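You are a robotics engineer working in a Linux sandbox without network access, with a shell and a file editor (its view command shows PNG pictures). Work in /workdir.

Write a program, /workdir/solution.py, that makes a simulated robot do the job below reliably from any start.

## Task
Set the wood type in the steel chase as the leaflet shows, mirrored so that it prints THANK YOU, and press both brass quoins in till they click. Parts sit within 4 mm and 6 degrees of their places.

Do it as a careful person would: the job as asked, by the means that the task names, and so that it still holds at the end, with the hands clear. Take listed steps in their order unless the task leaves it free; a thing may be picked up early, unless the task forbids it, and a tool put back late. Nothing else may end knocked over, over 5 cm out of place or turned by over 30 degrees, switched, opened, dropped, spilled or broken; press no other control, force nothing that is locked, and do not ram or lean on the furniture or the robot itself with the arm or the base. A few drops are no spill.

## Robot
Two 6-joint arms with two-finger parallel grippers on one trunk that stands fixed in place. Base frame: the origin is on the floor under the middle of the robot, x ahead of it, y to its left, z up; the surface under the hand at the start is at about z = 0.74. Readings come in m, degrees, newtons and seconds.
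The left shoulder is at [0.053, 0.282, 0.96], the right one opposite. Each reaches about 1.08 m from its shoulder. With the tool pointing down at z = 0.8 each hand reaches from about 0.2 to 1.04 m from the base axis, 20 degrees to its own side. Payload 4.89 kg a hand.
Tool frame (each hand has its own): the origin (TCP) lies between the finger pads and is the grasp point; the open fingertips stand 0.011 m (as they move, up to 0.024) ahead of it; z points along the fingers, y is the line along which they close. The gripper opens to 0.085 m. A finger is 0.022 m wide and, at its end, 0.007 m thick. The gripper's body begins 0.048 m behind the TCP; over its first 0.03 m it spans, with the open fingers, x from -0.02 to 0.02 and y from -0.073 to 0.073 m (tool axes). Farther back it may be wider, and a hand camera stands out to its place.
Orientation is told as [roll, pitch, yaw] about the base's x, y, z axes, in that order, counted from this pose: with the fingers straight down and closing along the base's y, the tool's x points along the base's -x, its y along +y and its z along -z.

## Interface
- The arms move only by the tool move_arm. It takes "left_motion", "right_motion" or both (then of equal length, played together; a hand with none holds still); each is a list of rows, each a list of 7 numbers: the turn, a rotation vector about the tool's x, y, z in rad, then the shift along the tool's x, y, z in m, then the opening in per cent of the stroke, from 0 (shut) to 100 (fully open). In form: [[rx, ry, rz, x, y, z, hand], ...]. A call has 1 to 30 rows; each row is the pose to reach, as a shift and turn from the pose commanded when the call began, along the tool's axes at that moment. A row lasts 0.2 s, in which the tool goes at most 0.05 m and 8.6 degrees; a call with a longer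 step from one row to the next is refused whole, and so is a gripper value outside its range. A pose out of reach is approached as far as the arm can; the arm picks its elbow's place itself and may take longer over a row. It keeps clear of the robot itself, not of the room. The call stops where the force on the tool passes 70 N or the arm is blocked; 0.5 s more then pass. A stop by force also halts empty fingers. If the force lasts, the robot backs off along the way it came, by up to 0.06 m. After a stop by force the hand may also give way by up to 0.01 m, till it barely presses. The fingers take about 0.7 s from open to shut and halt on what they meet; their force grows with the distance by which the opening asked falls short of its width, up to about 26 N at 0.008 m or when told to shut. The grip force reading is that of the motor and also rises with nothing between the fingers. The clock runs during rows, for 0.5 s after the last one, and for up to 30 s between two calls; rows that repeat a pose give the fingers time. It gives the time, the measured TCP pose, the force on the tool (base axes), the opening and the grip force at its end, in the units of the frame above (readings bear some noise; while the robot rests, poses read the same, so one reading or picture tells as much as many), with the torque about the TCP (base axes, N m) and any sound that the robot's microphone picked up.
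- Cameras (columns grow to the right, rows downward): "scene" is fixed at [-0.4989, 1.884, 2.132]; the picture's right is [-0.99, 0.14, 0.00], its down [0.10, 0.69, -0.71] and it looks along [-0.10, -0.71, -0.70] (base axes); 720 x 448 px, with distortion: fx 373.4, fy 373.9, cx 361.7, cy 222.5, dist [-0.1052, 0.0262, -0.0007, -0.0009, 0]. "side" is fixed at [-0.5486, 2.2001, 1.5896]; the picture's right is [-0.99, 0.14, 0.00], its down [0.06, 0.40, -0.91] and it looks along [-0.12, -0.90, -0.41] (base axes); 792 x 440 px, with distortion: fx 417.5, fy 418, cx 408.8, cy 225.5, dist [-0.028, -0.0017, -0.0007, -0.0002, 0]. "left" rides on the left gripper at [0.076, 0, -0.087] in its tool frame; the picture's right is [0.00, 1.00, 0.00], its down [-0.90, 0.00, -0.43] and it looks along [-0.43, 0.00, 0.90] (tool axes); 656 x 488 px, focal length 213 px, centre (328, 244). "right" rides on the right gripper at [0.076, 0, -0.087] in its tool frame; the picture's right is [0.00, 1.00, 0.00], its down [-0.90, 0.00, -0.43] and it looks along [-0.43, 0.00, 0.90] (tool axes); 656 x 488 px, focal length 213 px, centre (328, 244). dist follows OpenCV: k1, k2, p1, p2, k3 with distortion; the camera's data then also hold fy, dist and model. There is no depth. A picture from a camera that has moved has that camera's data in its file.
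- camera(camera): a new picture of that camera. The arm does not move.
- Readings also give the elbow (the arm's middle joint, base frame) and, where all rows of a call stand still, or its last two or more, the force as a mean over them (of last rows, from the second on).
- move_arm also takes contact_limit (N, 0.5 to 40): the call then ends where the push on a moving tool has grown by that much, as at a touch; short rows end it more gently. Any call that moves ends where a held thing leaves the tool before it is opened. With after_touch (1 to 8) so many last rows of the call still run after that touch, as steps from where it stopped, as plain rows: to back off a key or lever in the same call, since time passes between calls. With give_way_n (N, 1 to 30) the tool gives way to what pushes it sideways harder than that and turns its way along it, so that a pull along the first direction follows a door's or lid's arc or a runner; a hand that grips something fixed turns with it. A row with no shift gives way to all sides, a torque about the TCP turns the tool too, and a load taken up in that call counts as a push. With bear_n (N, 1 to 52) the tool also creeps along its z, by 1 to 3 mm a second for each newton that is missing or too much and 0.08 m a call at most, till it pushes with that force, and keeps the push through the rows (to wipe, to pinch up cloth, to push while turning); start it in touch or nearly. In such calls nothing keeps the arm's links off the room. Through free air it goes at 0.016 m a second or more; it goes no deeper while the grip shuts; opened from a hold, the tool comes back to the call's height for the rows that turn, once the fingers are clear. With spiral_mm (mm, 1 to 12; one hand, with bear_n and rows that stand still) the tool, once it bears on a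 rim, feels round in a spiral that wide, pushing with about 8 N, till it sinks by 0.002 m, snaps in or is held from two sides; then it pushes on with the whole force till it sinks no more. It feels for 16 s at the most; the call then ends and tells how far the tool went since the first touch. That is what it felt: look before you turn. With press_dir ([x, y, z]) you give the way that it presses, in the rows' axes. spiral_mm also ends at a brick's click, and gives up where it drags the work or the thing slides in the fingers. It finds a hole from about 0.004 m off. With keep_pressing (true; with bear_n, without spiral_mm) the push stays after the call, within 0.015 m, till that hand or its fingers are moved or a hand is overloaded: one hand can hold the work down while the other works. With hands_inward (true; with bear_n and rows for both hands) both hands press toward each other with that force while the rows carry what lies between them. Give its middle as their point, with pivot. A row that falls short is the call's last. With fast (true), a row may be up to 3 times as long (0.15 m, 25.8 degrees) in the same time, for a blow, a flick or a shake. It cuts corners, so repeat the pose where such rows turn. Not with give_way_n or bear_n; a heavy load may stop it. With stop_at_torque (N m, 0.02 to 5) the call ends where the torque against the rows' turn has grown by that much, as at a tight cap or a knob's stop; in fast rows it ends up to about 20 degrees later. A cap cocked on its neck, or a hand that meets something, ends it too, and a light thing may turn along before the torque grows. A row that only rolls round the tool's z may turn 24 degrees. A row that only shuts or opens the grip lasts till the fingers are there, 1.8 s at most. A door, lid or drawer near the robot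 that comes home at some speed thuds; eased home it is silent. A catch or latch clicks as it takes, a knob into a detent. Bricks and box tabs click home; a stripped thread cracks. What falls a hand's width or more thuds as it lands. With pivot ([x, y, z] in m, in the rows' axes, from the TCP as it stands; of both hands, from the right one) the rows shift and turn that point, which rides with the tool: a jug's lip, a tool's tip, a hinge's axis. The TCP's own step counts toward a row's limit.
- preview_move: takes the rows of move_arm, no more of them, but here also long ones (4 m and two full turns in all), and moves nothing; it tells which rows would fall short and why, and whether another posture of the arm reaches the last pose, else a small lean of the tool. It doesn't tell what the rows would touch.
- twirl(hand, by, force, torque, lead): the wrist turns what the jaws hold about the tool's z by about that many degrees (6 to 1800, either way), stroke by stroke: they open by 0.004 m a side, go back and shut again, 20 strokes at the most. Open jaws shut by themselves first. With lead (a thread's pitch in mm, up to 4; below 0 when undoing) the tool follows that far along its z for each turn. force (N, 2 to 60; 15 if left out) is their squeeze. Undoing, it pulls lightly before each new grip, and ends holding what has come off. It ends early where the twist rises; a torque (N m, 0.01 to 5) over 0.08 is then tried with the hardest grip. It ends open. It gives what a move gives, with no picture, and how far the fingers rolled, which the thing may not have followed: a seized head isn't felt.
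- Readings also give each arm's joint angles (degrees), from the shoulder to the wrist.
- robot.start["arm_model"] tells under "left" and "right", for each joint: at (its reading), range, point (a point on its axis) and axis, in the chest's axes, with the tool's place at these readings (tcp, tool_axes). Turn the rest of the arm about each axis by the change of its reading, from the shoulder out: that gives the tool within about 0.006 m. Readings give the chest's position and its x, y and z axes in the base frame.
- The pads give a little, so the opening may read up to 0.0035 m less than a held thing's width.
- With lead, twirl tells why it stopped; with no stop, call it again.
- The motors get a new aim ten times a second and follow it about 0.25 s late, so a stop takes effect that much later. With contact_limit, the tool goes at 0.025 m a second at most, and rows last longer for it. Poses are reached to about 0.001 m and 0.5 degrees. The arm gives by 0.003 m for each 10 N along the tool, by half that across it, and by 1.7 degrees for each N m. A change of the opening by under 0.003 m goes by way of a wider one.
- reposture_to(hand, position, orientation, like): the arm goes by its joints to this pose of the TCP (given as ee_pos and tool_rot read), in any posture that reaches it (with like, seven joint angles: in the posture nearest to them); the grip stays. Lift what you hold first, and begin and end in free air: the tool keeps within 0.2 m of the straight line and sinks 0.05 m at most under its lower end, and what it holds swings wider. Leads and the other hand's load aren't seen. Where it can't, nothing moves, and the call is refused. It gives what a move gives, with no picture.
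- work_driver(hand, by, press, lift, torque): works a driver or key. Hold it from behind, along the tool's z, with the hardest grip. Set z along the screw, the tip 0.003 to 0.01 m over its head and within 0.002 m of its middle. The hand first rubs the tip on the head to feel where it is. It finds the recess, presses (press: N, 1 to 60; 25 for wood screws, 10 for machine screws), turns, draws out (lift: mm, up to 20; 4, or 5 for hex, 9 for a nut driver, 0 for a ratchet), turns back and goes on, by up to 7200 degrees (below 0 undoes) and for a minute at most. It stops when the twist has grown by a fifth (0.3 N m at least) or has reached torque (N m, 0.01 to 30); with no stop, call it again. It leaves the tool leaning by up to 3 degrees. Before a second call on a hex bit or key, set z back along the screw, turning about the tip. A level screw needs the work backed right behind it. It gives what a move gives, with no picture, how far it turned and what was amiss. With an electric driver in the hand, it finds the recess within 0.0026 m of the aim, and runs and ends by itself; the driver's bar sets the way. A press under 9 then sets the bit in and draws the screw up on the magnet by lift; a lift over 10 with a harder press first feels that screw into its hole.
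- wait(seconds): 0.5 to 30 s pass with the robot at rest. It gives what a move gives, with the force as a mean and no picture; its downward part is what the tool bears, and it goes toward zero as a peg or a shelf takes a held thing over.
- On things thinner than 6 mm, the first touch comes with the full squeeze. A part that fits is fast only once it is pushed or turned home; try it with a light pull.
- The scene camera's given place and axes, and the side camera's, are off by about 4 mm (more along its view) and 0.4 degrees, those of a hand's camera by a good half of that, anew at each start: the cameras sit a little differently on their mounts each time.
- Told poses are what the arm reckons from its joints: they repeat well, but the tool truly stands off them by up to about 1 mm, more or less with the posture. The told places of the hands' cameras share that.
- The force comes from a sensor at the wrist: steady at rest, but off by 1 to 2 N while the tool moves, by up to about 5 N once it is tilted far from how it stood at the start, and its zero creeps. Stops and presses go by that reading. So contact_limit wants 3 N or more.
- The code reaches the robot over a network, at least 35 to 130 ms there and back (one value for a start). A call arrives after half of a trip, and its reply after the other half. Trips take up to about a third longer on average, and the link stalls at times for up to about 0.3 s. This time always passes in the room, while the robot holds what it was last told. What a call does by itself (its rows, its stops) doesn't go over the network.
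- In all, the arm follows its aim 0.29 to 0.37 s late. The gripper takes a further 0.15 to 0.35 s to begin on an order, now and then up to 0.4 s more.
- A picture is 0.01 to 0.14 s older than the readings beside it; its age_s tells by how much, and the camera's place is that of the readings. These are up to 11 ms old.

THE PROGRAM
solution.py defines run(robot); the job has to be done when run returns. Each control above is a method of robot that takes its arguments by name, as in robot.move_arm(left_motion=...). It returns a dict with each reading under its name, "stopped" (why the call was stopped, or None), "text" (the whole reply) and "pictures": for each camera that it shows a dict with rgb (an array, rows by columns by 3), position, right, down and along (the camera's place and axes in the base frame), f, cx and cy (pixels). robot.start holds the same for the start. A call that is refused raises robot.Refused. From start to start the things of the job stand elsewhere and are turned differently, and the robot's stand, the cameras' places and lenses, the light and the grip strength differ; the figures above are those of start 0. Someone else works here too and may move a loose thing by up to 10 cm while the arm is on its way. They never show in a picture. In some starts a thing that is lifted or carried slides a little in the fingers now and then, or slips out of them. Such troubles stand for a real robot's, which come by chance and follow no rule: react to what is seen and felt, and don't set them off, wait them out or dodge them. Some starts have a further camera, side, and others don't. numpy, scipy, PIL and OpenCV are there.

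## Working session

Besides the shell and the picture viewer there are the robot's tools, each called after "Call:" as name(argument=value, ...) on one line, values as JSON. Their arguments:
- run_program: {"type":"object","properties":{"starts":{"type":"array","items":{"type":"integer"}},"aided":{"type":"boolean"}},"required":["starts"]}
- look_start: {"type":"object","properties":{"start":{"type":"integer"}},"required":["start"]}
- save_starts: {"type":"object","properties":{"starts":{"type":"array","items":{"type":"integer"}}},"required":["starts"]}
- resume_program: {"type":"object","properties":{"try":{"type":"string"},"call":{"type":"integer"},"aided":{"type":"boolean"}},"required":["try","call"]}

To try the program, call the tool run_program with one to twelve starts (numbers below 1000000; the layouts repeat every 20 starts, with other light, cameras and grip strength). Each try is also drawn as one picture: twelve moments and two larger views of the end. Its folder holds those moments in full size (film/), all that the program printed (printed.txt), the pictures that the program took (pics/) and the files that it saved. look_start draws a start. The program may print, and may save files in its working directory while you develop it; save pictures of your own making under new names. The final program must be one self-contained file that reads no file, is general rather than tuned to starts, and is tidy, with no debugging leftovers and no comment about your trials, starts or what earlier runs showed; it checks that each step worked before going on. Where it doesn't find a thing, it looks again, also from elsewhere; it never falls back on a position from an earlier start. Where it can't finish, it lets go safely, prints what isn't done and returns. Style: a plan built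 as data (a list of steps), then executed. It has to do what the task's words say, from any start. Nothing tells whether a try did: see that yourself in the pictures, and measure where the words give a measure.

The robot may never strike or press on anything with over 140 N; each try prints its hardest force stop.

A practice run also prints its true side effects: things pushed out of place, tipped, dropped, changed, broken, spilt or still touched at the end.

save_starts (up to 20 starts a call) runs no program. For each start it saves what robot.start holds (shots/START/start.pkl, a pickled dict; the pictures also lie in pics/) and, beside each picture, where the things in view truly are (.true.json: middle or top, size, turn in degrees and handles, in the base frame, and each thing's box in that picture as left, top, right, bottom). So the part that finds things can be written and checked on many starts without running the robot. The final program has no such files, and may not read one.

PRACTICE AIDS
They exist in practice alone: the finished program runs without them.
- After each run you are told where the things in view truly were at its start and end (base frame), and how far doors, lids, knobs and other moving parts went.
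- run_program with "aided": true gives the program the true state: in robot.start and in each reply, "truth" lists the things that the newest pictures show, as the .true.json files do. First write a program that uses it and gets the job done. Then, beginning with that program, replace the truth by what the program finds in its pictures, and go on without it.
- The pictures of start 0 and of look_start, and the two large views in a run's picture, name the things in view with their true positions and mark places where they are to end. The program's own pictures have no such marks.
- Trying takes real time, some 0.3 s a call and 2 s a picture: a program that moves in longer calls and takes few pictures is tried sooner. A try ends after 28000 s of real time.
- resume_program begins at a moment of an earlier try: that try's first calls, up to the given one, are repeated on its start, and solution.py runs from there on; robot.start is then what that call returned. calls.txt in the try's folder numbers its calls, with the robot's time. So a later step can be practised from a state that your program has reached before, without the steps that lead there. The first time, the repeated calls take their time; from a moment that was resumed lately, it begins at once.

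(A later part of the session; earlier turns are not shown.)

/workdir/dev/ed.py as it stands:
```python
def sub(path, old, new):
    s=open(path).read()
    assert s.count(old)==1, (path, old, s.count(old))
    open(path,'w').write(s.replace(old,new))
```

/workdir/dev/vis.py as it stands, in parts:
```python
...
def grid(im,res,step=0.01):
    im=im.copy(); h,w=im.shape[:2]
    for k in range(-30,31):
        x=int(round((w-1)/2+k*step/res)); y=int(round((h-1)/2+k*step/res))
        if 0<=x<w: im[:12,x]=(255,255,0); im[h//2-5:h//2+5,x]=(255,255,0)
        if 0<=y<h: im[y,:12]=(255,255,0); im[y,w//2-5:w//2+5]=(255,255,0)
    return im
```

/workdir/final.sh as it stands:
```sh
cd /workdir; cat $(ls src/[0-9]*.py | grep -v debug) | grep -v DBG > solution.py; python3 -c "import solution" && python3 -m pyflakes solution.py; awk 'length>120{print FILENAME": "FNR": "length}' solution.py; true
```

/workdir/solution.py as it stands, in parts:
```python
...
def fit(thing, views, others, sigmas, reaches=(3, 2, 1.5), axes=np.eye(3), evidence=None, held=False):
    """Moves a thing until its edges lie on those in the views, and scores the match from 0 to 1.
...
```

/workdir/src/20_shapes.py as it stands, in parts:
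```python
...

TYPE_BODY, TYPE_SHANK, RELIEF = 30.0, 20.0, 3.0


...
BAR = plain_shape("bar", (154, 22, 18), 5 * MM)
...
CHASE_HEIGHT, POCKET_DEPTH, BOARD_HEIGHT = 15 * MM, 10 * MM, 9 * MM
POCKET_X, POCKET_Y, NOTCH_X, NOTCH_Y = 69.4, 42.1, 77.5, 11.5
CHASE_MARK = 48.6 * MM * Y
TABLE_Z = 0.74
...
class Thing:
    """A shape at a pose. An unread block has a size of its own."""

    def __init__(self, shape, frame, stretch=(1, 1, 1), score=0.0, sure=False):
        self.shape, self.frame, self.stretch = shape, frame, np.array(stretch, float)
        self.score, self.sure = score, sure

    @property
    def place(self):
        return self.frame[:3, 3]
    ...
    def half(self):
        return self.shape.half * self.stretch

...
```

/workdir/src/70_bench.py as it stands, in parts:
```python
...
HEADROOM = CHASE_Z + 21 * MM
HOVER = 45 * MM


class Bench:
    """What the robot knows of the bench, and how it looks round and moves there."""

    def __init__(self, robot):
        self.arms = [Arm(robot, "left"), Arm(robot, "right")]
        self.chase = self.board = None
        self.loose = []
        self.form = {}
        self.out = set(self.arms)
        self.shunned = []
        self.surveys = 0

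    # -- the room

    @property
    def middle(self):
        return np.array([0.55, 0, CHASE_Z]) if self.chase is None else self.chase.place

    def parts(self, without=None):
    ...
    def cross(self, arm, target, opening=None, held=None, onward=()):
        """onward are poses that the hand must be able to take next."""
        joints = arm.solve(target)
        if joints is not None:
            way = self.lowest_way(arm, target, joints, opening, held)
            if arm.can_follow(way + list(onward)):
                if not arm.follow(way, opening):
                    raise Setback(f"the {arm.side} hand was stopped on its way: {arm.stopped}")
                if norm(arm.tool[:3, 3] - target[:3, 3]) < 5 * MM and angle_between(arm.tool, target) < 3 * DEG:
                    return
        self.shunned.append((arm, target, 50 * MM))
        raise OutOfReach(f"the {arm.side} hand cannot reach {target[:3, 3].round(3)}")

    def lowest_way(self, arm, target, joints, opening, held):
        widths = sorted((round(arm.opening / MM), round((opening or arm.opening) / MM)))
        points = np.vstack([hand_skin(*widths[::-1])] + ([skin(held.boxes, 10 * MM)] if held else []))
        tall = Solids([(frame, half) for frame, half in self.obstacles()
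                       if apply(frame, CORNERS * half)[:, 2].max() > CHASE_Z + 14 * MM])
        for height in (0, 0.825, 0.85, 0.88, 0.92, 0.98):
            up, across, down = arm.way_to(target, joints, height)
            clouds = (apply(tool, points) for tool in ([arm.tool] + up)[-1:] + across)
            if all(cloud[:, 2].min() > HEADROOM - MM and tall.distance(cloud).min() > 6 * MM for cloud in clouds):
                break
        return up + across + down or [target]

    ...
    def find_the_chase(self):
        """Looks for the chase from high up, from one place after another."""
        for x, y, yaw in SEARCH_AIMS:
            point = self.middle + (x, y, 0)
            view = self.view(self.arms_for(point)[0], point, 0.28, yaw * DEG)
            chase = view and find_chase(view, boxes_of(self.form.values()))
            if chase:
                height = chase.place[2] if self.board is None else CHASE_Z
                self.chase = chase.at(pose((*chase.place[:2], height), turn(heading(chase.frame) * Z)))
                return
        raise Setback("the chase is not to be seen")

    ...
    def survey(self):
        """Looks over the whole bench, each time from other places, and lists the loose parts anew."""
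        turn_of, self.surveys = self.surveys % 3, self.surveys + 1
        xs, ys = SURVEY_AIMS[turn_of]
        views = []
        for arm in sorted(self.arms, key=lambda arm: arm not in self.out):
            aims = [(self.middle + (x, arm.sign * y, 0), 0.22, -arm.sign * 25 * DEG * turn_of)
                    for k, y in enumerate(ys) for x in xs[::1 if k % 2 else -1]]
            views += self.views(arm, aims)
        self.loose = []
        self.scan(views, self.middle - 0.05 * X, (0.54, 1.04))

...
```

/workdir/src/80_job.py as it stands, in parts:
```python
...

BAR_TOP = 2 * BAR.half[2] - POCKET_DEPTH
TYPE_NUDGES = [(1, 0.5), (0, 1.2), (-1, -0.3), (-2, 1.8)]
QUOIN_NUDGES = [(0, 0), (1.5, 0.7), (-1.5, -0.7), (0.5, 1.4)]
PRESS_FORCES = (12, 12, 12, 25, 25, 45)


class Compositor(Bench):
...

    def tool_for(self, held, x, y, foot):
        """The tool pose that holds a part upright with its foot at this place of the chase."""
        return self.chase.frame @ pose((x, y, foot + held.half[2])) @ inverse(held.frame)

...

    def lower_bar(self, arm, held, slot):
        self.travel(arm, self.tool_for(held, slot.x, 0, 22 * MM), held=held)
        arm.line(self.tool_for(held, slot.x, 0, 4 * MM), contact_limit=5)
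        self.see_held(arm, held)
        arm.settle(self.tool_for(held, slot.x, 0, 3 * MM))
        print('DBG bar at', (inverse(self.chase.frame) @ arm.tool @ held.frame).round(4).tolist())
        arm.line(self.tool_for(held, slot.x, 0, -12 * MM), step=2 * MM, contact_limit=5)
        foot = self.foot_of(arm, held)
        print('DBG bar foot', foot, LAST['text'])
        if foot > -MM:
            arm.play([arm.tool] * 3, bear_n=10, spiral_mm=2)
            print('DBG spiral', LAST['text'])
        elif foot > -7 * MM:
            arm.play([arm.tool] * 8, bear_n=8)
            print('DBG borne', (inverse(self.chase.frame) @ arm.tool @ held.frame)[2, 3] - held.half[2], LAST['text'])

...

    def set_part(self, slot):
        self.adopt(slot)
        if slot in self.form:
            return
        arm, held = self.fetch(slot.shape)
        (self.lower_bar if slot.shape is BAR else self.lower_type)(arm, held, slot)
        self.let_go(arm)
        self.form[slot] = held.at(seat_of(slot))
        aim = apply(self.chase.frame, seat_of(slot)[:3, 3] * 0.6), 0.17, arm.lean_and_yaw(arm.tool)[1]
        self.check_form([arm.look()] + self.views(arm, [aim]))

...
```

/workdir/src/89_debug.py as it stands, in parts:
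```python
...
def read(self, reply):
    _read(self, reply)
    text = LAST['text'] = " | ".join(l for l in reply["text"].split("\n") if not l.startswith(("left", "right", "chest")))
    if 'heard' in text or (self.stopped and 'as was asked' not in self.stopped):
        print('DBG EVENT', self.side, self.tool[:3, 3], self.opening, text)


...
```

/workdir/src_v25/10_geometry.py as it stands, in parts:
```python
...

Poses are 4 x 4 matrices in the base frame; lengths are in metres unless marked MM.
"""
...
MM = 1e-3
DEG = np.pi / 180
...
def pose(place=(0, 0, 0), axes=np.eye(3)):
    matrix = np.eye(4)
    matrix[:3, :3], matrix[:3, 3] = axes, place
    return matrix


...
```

Call:
run_program(starts=[40,41,43,46])

```text
start 40: the program ran to its end; ended at 691 s after 619 calls; force stops 0; side effects: none; picture: runs/026_start40/film.png
truly, at the start (base frame, m): spacing bar middle [0.704, -0.001, 0.758], turned 103.0 degrees; letter t block middle [0.62, -0.225, 0.761], turned -5.0 degrees; letter h block middle [0.434, -0.056, 0.752], turned 8.0 degrees; letter a block middle [0.526, 0.249, 0.761], turned 50.0 degrees; letter n block middle [0.574, -0.183, 0.761], turned -50.0 degrees; letter k block middle [0.41, -0.151, 0.752], turned -115.0 degrees; flower type block middle [0.341, 0.019, 0.752], turned 91.0 degrees; letter y block middle [0.635, 0.068, 0.761], turned 116.0 degrees; letter o block middle [0.673, 0.247, 0.761], turned 122.0 degrees; letter u block middle [0.719, 0.118, 0.761], turned 124.0 degrees; flower type block middle [0.398, -0.357, 0.752], turned 83.0 degrees; brass quoin middle [0.54, 0.084, 0.759], turned 92.0 degrees; brass quoin middle [0.565, -0.334, 0.759], turned 76.0 degrees; letter e block middle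 [0.659, -0.275, 0.761], turned 86.0 degrees; letter l block middle [0.579, 0.175, 0.761], turned -85.0 degrees; greeting leaflet middle [0.879, -0.099, 0.873], turned -88.0 degrees
truly, at the end (base frame, m): spacing bar middle [0.539, -0.05, 0.763], turned -90.0 degrees; letter t block middle [0.566, -0.108, 0.766], turned -90.0 degrees; letter h block middle [0.565, -0.083, 0.766], turned -90.0 degrees; letter a block middle [0.566, -0.058, 0.766], turned -90.0 degrees; letter n block middle [0.565, -0.033, 0.766], turned -90.0 degrees; letter k block middle [0.565, -0.009, 0.766], turned -90.0 degrees; flower type block middle [0.513, -0.009, 0.766], turned 90.0 degrees; letter y block middle [0.513, -0.084, 0.766], turned -90.0 degrees; letter o block middle [0.513, -0.057, 0.766], turned 90.0 degrees; letter u block middle [0.513, -0.031, 0.766], turned -90.0 degrees; flower type block middle [0.512, -0.108, 0.766], turned 90.0 degrees; brass quoin middle [0.513, 0.011, 0.765], turned -89.0 degrees; brass quoin middle [0.566, 0.011, 0.765], turned 91.0 degrees; letter l block middle [0.579, 0.175, 0.761], turned -85.0 degrees; letter e block middle [0.659, -0.275, 0.761], turned 86.0 degrees
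THANK YOU is set and both quoins have clicked.

start 41: the program ran to its end; ended at 922 s after 777 calls; force stops 0; side effects: none; picture: runs/026_start41/film.png
truly, at the start (base frame, m): spacing bar middle [0.703, -0.055, 0.758], turned -99.0 degrees; letter t block middle [0.479, -0.196, 0.761], turned 139.0 degrees; letter h block middle [0.487, -0.315, 0.756], turned 52.0 degrees; letter a block middle [0.489, 0.151, 0.761], turned -133.0 degrees; letter n block middle [0.542, 0.15, 0.761], turned 15.0 degrees; letter k block middle [0.635, -0.06, 0.761], turned 148.0 degrees; flower type block middle [0.432, -0.126, 0.756], turned -112.0 degrees; letter y block middle [0.426, 0.179, 0.752], turned -88.0 degrees; letter o block middle [0.605, 0.297, 0.761], turned 132.0 degrees; letter u block middle [0.351, 0.006, 0.752], turned 175.0 degrees; flower type block middle [0.415, -0.076, 0.75], turned 27.0 degrees; brass quoin middle [0.554, -0.118, 0.759], turned -113.0 degrees; brass quoin middle [0.619, -0.332, 0.748], turned 66.0 degrees; letter l block middle [0.579, 0.225, 0.761], turned -85.0 degrees; letter e block middle [0.659, -0.225, 0.761], turned 86.0 degrees; steel chase middle [0.539, 0.0, 0.756], turned -90.0 degrees
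truly, at the end (base frame, m): spacing bar middle [0.54, 0.0, 0.763], turned 90.0 degrees; letter t block middle [0.566, -0.058, 0.766], turned -90.0 degrees; letter h block middle [0.566, -0.034, 0.766], turned -90.0 degrees; letter a block middle [0.566, -0.007, 0.766], turned -90.0 degrees; letter n block middle [0.566, 0.018, 0.766], turned -90.0 degrees; letter k block middle [0.566, 0.041, 0.766], turned -90.0 degrees; flower type block middle [0.513, -0.058, 0.766], turned 90.0 degrees; letter y block middle [0.513, -0.035, 0.766], turned -90.0 degrees; letter o block middle [0.513, -0.007, 0.766], turned 90.0 degrees; letter u block middle [0.513, 0.019, 0.766], turned -91.0 degrees; flower type block middle [0.513, 0.042, 0.766], turned 90.0 degrees; brass quoin middle [0.566, 0.061, 0.765], turned 90.0 degrees; brass quoin middle [0.513, 0.061, 0.765], turned 91.0 degrees; letter l block middle [0.579, 0.225, 0.761], turned -85.0 degrees; letter e block middle [0.659, -0.225, 0.761], turned 86.0 degrees
Setback at 'put in the near quoin': the part slipped out of the fingers
THANK YOU is set and both quoins have clicked.

start 43: the program ran to its end; ended at 690 s after 630 calls; force stops 0; side effects: none; picture: runs/026_start43/film.png
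truly, at the start (base frame, m): spacing bar middle [0.697, 0.005, 0.758], turned -87.0 degrees; letter t block middle [0.539, -0.19, 0.761], turned -158.0 degrees; letter h block middle [0.374, -0.188, 0.752], turned -97.0 degrees; letter a block middle [0.675, 0.283, 0.761], turned -84.0 degrees; letter n block middle [0.637, 0.01, 0.761], turned 81.0 degrees; letter k block middle [0.541, 0.18, 0.761], turned 107.0 degrees; flower type block middle [0.525, -0.315, 0.756], turned 22.0 degrees; letter y block middle [0.585, 0.267, 0.761], turned -8.0 degrees; letter o block middle [0.398, -0.037, 0.752], turned 79.0 degrees; letter u block middle [0.602, -0.177, 0.761], turned -50.0 degrees; flower type block middle [0.631, 0.175, 0.761], turned -147.0 degrees; brass quoin middle [0.35, 0.032, 0.75], turned -114.0 degrees; brass quoin middle [0.651, -0.1, 0.759], turned -44.0 degrees; letter e block middle [0.659, -0.225, 0.761], turned 86.0 degrees; letter l block middle [0.579, 0.225, 0.761], turned -85.0 degrees; steel chase middle [0.539, 0.0, 0.756], turned -90.0 degrees
truly, at the end (base frame, m): spacing bar middle [0.54, 0.0, 0.763], turned 90.0 degrees; letter t block middle [0.566, -0.058, 0.766], turned -90.0 degrees; letter h block middle [0.566, -0.034, 0.766], turned -90.0 degrees; letter a block middle [0.566, -0.008, 0.766], turned -90.0 degrees; letter n block middle [0.566, 0.017, 0.766], turned 90.0 degrees; letter k block middle [0.566, 0.04, 0.766], turned -90.0 degrees; flower type block middle [0.513, -0.059, 0.766], turned 90.0 degrees; letter y block middle [0.513, -0.035, 0.766], turned -90.0 degrees; letter o block middle [0.513, -0.007, 0.766], turned 90.0 degrees; letter u block middle [0.513, 0.019, 0.766], turned -90.0 degrees;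 flower type block middle [0.513, 0.042, 0.766], turned 90.0 degrees; brass quoin middle [0.513, 0.061, 0.765], turned -90.0 degrees; brass quoin middle [0.566, 0.061, 0.765], turned 90.0 degrees; letter l block middle [0.579, 0.225, 0.761], turned -85.0 degrees; letter e block middle [0.659, -0.225, 0.761], turned 86.0 degrees
Setback at 'lay the spacing bar': the bar is not where it was
THANK YOU is set and both quoins have clicked.

start 46: the program ran to its end; ended at 835 s after 757 calls; force stops 0; side effects: none; picture: runs/026_start46/film.png
truly, at the start (base frame, m): spacing bar middle [0.505, 0.228, 0.758], turned 82.0 degrees; letter t block middle [0.391, -0.255, 0.752], turned 94.0 degrees; letter h block middle [0.475, -0.292, 0.761], turned 142.0 degrees; letter a block middle [0.418, -0.008, 0.753], turned 28.0 degrees; letter n block middle [0.368, 0.133, 0.752], turned -71.0 degrees; letter k block middle [0.696, 0.287, 0.761], turned -81.0 degrees; flower type block middle [0.625, -0.022, 0.761], turned -94.0 degrees; letter y block middle [0.721, 0.237, 0.761], turned -4.0 degrees; letter o block middle [0.659, -0.101, 0.761], turned -9.0 degrees; letter u block middle [0.388, 0.006, 0.752], turned -87.0 degrees; flower type block middle [0.523, -0.143, 0.761], turned 134.0 degrees; brass quoin middle [0.64, 0.02, 0.759], turned -179.0 degrees; brass quoin middle [0.55, -0.279, 0.759], turned -51.0 degrees; letter e block middle [0.659, -0.225, 0.761], turned 86.0 degrees; letter l block middle [0.579, 0.225, 0.761], turned -85.0 degrees; steel chase middle [0.539, 0.0, 0.756], turned -90.0 degrees
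truly, at the end (base frame, m): spacing bar middle [0.539, 0.0, 0.763], turned -90.0 degrees; letter t block middle [0.565, -0.058, 0.766], turned -90.0 degrees; letter h block middle [0.565, -0.035, 0.766], turned -90.0 degrees; letter a block middle [0.565, -0.009, 0.766], turned -90.0 degrees; letter n block middle [0.565, 0.016, 0.766], turned -90.0 degrees; letter k block middle [0.565, 0.041, 0.766], turned -90.0 degrees; flower type block middle [0.513, 0.042, 0.766], turned 90.0 degrees; letter y block middle [0.513, -0.035, 0.766], turned -90.0 degrees; letter o block middle [0.513, -0.007, 0.766], turned -90.0 degrees; letter u block middle [0.513, 0.02, 0.766], turned -90.0 degrees; flower type block middle [0.513, -0.059, 0.766], turned 90.0 degrees; brass quoin middle [0.565, 0.061, 0.765], turned -90.0 degrees; brass quoin middle [0.513, 0.061, 0.765], turned 90.0 degrees; letter l block middle [0.579, 0.225, 0.761], turned -85.0 degrees; letter e block middle [0.659, -0.225, 0.761], turned 86.0 degrees
Setback at 'set the flower': the part slipped out of the fingers
Setback at 'set the O': the part slipped out of the fingers
THANK YOU is set and both quoins have clicked.
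```

```bash
cd /workdir; grep "DBG floor\|DBG offset" runs/026_*/dbg.txt | cut -c1-120; grep -B8 -A6 "Setback" runs/026_start43/dbg.txt | cut -c1-250
```

```text
runs/026_start40/dbg.txt:[0 0] DBG offset -0.015
runs/026_start40/dbg.txt:[39 40] DBG floor left -0.01423568674390227 -0.015716780755299448
runs/026_start40/dbg.txt:[76 83] DBG floor right 0.0008844800965079058 0.00010000000000001674
runs/026_start41/dbg.txt:[0 0] DBG offset 0.015
runs/026_start41/dbg.txt:[40 41] DBG floor left 0.015504135460850194 0.014683219244700646
runs/026_start41/dbg.txt:[76 80] DBG floor right -0.0004966302104487397 -0.0008999999999999841
runs/026_start43/dbg.txt:[0 0] DBG offset -0.015
runs/026_start43/dbg.txt:[39 37] DBG floor left -0.013572061108749506 -0.015016780755299414
runs/026_start43/dbg.txt:[76 75] DBG floor right 0.00193919327520789 -0.0002999999999999392
runs/026_start46/dbg.txt:[0 0] DBG offset -0.015
runs/026_start46/dbg.txt:[39 38] DBG floor left -0.014377146422438342 -0.014916780755299425
runs/026_start46/dbg.txt:[75 75] DBG floor right 0.0004783806094056653 -0.0003999999999999282
[114 105] DBG found quoin  [350.   32.3 750.5] yaw -115.3 up [0. 0. 1.] s 0.62 False [0.349 0.032 0.756]
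[114 105] DBG found H      [ 374.5 -187.5  750.1] yaw   83.0 up [0. 0. 1.] s 0.70 False [ 0.377 -0.188  0.756]
[114 105] DBG found quoin  [ 650.8 -100.1  759.5] yaw  136.4 up [-0.  0.  1.] s 0.67 False [ 0.651 -0.102  0.756]
[114 105] DBG found O      [398.3 -36.1 750. ] yaw  -99.7 up [-0. -0.  1.] s 0.77 True [ 0.401 -0.04   0.756]
[114 105] DBG STEP lay the spacing bar
[114 105] DBG plan bar    [697.6   4.7 758.1] yaw   93.2 up [0. 0. 1.] s 0.73 True left [[-1.0, 0.0, -0.0, 0.0], [0.0, 1.0, -0.0, 0.0], [0.0, 0.0, -1.0, 0.02], [0.0, 0.0, 0.0, 1.0]] 0.03399995688435242 None
[120 121] DBG pick bar    [695.8   4.3 758. ] yaw   93.0 up [-0.  0.  1.] s 0.50 True [-1.8 -0.4 -0.1]
[120 121] DBG latest 0.1
[120 121] Setback at 'lay the spacing bar': the bar is not where it was
[123 125] DBG chase chase  [538.2   0.3 765.4] yaw  -90.0 up [0. 0. 1.] s 0.75 False
[123 125] DBG STEP lay the spacing bar
[139 144] DBG plan bar    [697.5  69.4 758.1] yaw   92.9 up [-0.  0.  1.] s 0.82 True left [[-1.0, 0.0, -0.0, 0.0], [0.0, 1.0, -0.0, 0.0], [0.0, 0.0, -1.0, 0.02], [0.0, 0.0, 0.0, 1.0]] 0.03400001707496319 None
[145 150] DBG pick bar    [697.3  69.7 758. ] yaw   93.0 up [-0.  0.  1.] s 0.90 True [-0.2  0.3 -0.1]
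[145 150] DBG latest 0.93
[150 157] DBG closed 0.0221 0.02200001707496319 [ 0.4  0.4 -0.1] [-0.3 -0.7 -0.3]
```

View /workdir/runs/026_start41/film.png

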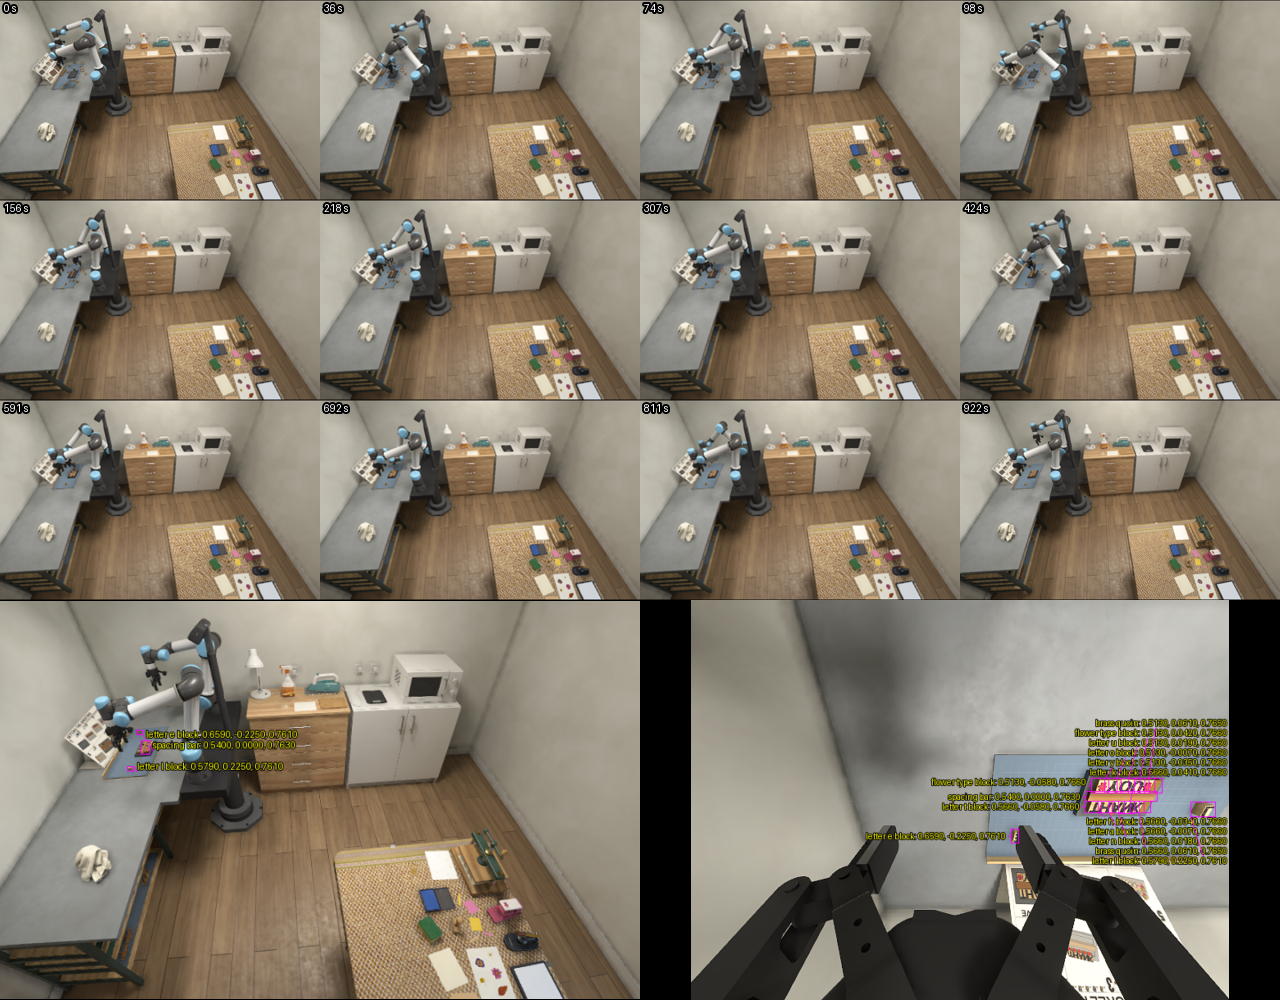

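```bash
cd /workdir && python3 - <<'EOF'
exec(open('/workdir/dev/ed.py').read())
p='src/70_bench.py'
s=open(p).read()
i=s.index('\n\nSEARCH_AIMS')
s=s[:i]
s=s.replace('''HOVER = 45 * MM

''','''HOVER = 45 * MM

# Where the cameras look, counted from the chase's middle; angles in degrees.
# Search: x, y, yaw. Calibration: x, y, distance, yaw, pitch. Survey: the xs and ys of a grid.
SEARCH_AIMS = [(0, 0, 0), (0, 0, 40), (0, 0.15, 0), (0, -0.15, 0), (-0.12, 0, -40), (0, 0.3, 0), (0, -0.3, 0)]
CALIBRATION_AIMS = [(0.13, 0.1, 0.22, 0, 0), (0, 0.15, 0.22, 0, 0), (-0.15, 0.1, 0.22, 0, 0), (0, 0, 0.2, 0, -20),
                    (0, 0, 0.14, 0, 0), (0, 0, 0.2, 0, 25), (0, -0.1, 0.2, 0, 0), (0, 0, 0.2, 80, 20),
                    (0, 0, 0.2, -80, 20)]
SURVEY_AIMS = [((-0.15, -0.01, 0.13), (0.1, 0.3)), ((-0.23, -0.08, 0.08), (0.03, 0.2, 0.38)),
               ((-0.18, 0, 0.16), (0.05, 0.22, 0.4))]

''')
open(p,'w').write(s)
sub(p,'''    """What the robot knows of the bench, and how it looks round and moves there."""
''','''    """What the robot knows of the bench, and how it looks round and moves there.

    loose lists the things that lie about; form maps each filled slot to its part, in the chase's frame;
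    out holds the arms that are not parked; shunned lists tool poses that have proved bad.
    """
''')
sub(p,'''    def middle(self):
''','''    def middle(self):
        """The chase's middle; till that is found, the place straight ahead where the search begins."""
''')
sub(p,'''    def lowest_way(self, arm, target, joints, opening, held):
''','''    def lowest_way(self, arm, target, joints, opening, held):
        """The way to a pose at the least height at which the hand and its load pass over everything."""
''')
sub(p,'''        """onward are poses that the hand must be able to take next."""''','''        """Takes one hand to a pose. onward are poses that it must be able to take next."""''')
sub(p,'''        turn_of, self.surveys = self.surveys % 3, self.surveys + 1
        xs, ys = SURVEY_AIMS[turn_of]
''','''        variant, self.surveys = self.surveys % len(SURVEY_AIMS), self.surveys + 1
        xs, ys = SURVEY_AIMS[variant]
''')
sub(p,'25 * DEG * turn_of','25 * DEG * variant')
p='src/80_job.py'
sub(p,'''BAR_TOP = 2 * BAR.half[2] - POCKET_DEPTH
TYPE_NUDGES''','''BAR_TOP = 2 * BAR.half[2] - POCKET_DEPTH

# Offsets in mm, along the row and toward the bar, at which a part is lowered till it goes in.
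TYPE_NUDGES''')
sub(p,'''(0.5, 1.4)]
PRESS_FORCES''','''(0.5, 1.4)]

# Pushes in N with which a quoin is pressed, one after another till it clicks.
PRESS_FORCES''')
sub(p,'''    def lower_bar(self, arm, held, slot):
''','''    def lower_bar(self, arm, held, slot):
        """Lowers the bar into both notches, feeling for them if it lands on the rim."""
''')
sub(p,'''    def set_part(self, slot):
''','''    def set_part(self, slot):
        """Fetches a slot's part, sets it, and looks whether it and all earlier ones stand right."""
''')
sub(p,'''    def tool_for(self, held, x, y, foot):''','''    def tool_for(self, held, x, y, foot):''')
p='src/20_shapes.py'
sub(p,'''    """A shape at a pose. An unread block has a size of its own."""''','''    """A shape at a pose, with the score of its fit. An unread block has a size of its own.

    sure tells that it needs no closer look before it is gripped.
    """''')
sub(p,'''TYPE_BODY, TYPE_SHANK, RELIEF = 30.0, 20.0, 3.0
''','''TYPE_BODY, TYPE_SHANK, RELIEF = 30.0, 20.0, 3.0  # mm
''')
sub(p,'''POCKET_X, POCKET_Y, NOTCH_X, NOTCH_Y = 69.4, 42.1, 77.5, 11.5
''','''POCKET_X, POCKET_Y, NOTCH_X, NOTCH_Y = 69.4, 42.1, 77.5, 11.5  # mm from the chase's middle
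''')
sub('src/10_geometry.py','lengths are in metres unless marked MM.','lengths are in metres unless given in mm.')
EOF
sed -i 's/^OFFSET = .*/OFFSET = 0.0/' src/89_debug.py; sed -i 's/ && python3 -m pyflakes solution.py//' final.sh; sh final.sh; python3 dev/unused.py; grep -n "#" solution.py | grep -v -- "-- "; grep -n -i "start\|trial\|debug\|dbg\|open(" solution.py; md5sum solution.py; cp solution.py dev/final_a.py; python3 -m pycodestyle --max-line-length=120 solution.py 2>&1 | head; sed -n 1165,1200p solution.py
```

```text
unused def run
225:TYPE_BODY, TYPE_SHANK, RELIEF = 30.0, 20.0, 3.0  # mm
263:POCKET_X, POCKET_Y, NOTCH_X, NOTCH_Y = 69.4, 42.1, 77.5, 11.5  # mm from the chase's middle
1169:# Where the cameras look, counted from the chase's middle; angles in degrees.
1170:# Search: x, y, yaw. Calibration: x, y, distance, yaw, pitch. Survey: the xs and ys of a grid.
1439:# Offsets in mm, along the row and toward the bar, at which a part is lowered till it goes in.
1443:# Pushes in N with which a quoin is pressed, one after another till it clicks.
120:        start = self.local(points + 2 * MM * unit(eye - points))
121:        ray = self.local(eye[None]) - start
123:        a, b = (-self.halves - start) / ray, (self.halves - start) / ray
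411:        model = robot.start["arm_model"][side]
412:        chest = pose(robot.start["chest position"], np.array(robot.start["chest axes"]).T)
422:        self.read(robot.start)
530:        for start, end in zip(stations, stations[1:]):
531:            change = end - start
533:            steps = [start + change * k / count for k in np.arange(count) + 1]
58d53f1c1bb2ae20b33278f8f8c55dce  solution.py
python3.13: No module named pycodestyle

HEADROOM = CHASE_Z + 21 * MM
HOVER = 45 * MM

# Where the cameras look, counted from the chase's middle; angles in degrees.
# Search: x, y, yaw. Calibration: x, y, distance, yaw, pitch. Survey: the xs and ys of a grid.
SEARCH_AIMS = [(0, 0, 0), (0, 0, 40), (0, 0.15, 0), (0, -0.15, 0), (-0.12, 0, -40), (0, 0.3, 0), (0, -0.3, 0)]
CALIBRATION_AIMS = [(0.13, 0.1, 0.22, 0, 0), (0, 0.15, 0.22, 0, 0), (-0.15, 0.1, 0.22, 0, 0), (0, 0, 0.2, 0, -20),
                    (0, 0, 0.14, 0, 0), (0, 0, 0.2, 0, 25), (0, -0.1, 0.2, 0, 0), (0, 0, 0.2, 80, 20),
                    (0, 0, 0.2, -80, 20)]
SURVEY_AIMS = [((-0.15, -0.01, 0.13), (0.1, 0.3)), ((-0.23, -0.08, 0.08), (0.03, 0.2, 0.38)),
               ((-0.18, 0, 0.16), (0.05, 0.22, 0.4))]


class Bench:
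    """What the robot knows of the bench, and how it looks round and moves there.

    loose lists the things that lie about; form maps each filled slot to its part, in the chase's frame;
    out holds the arms that are not parked; shunned lists tool poses that have proved bad.
    """

    def __init__(self, robot):
        self.arms = [Arm(robot, "left"), Arm(robot, "right")]
        self.chase = self.board = None
        self.loose = []
        self.form = {}
        self.out = set(self.arms)
        self.shunned = []
        self.surveys = 0

    # -- the room

    @property
    def middle(self):
        """The chase's middle; till that is found, the place straight ahead where the search begins."""
        return np.array([0.55, 0, CHASE_Z]) if self.chase is None else self.chase.place
```

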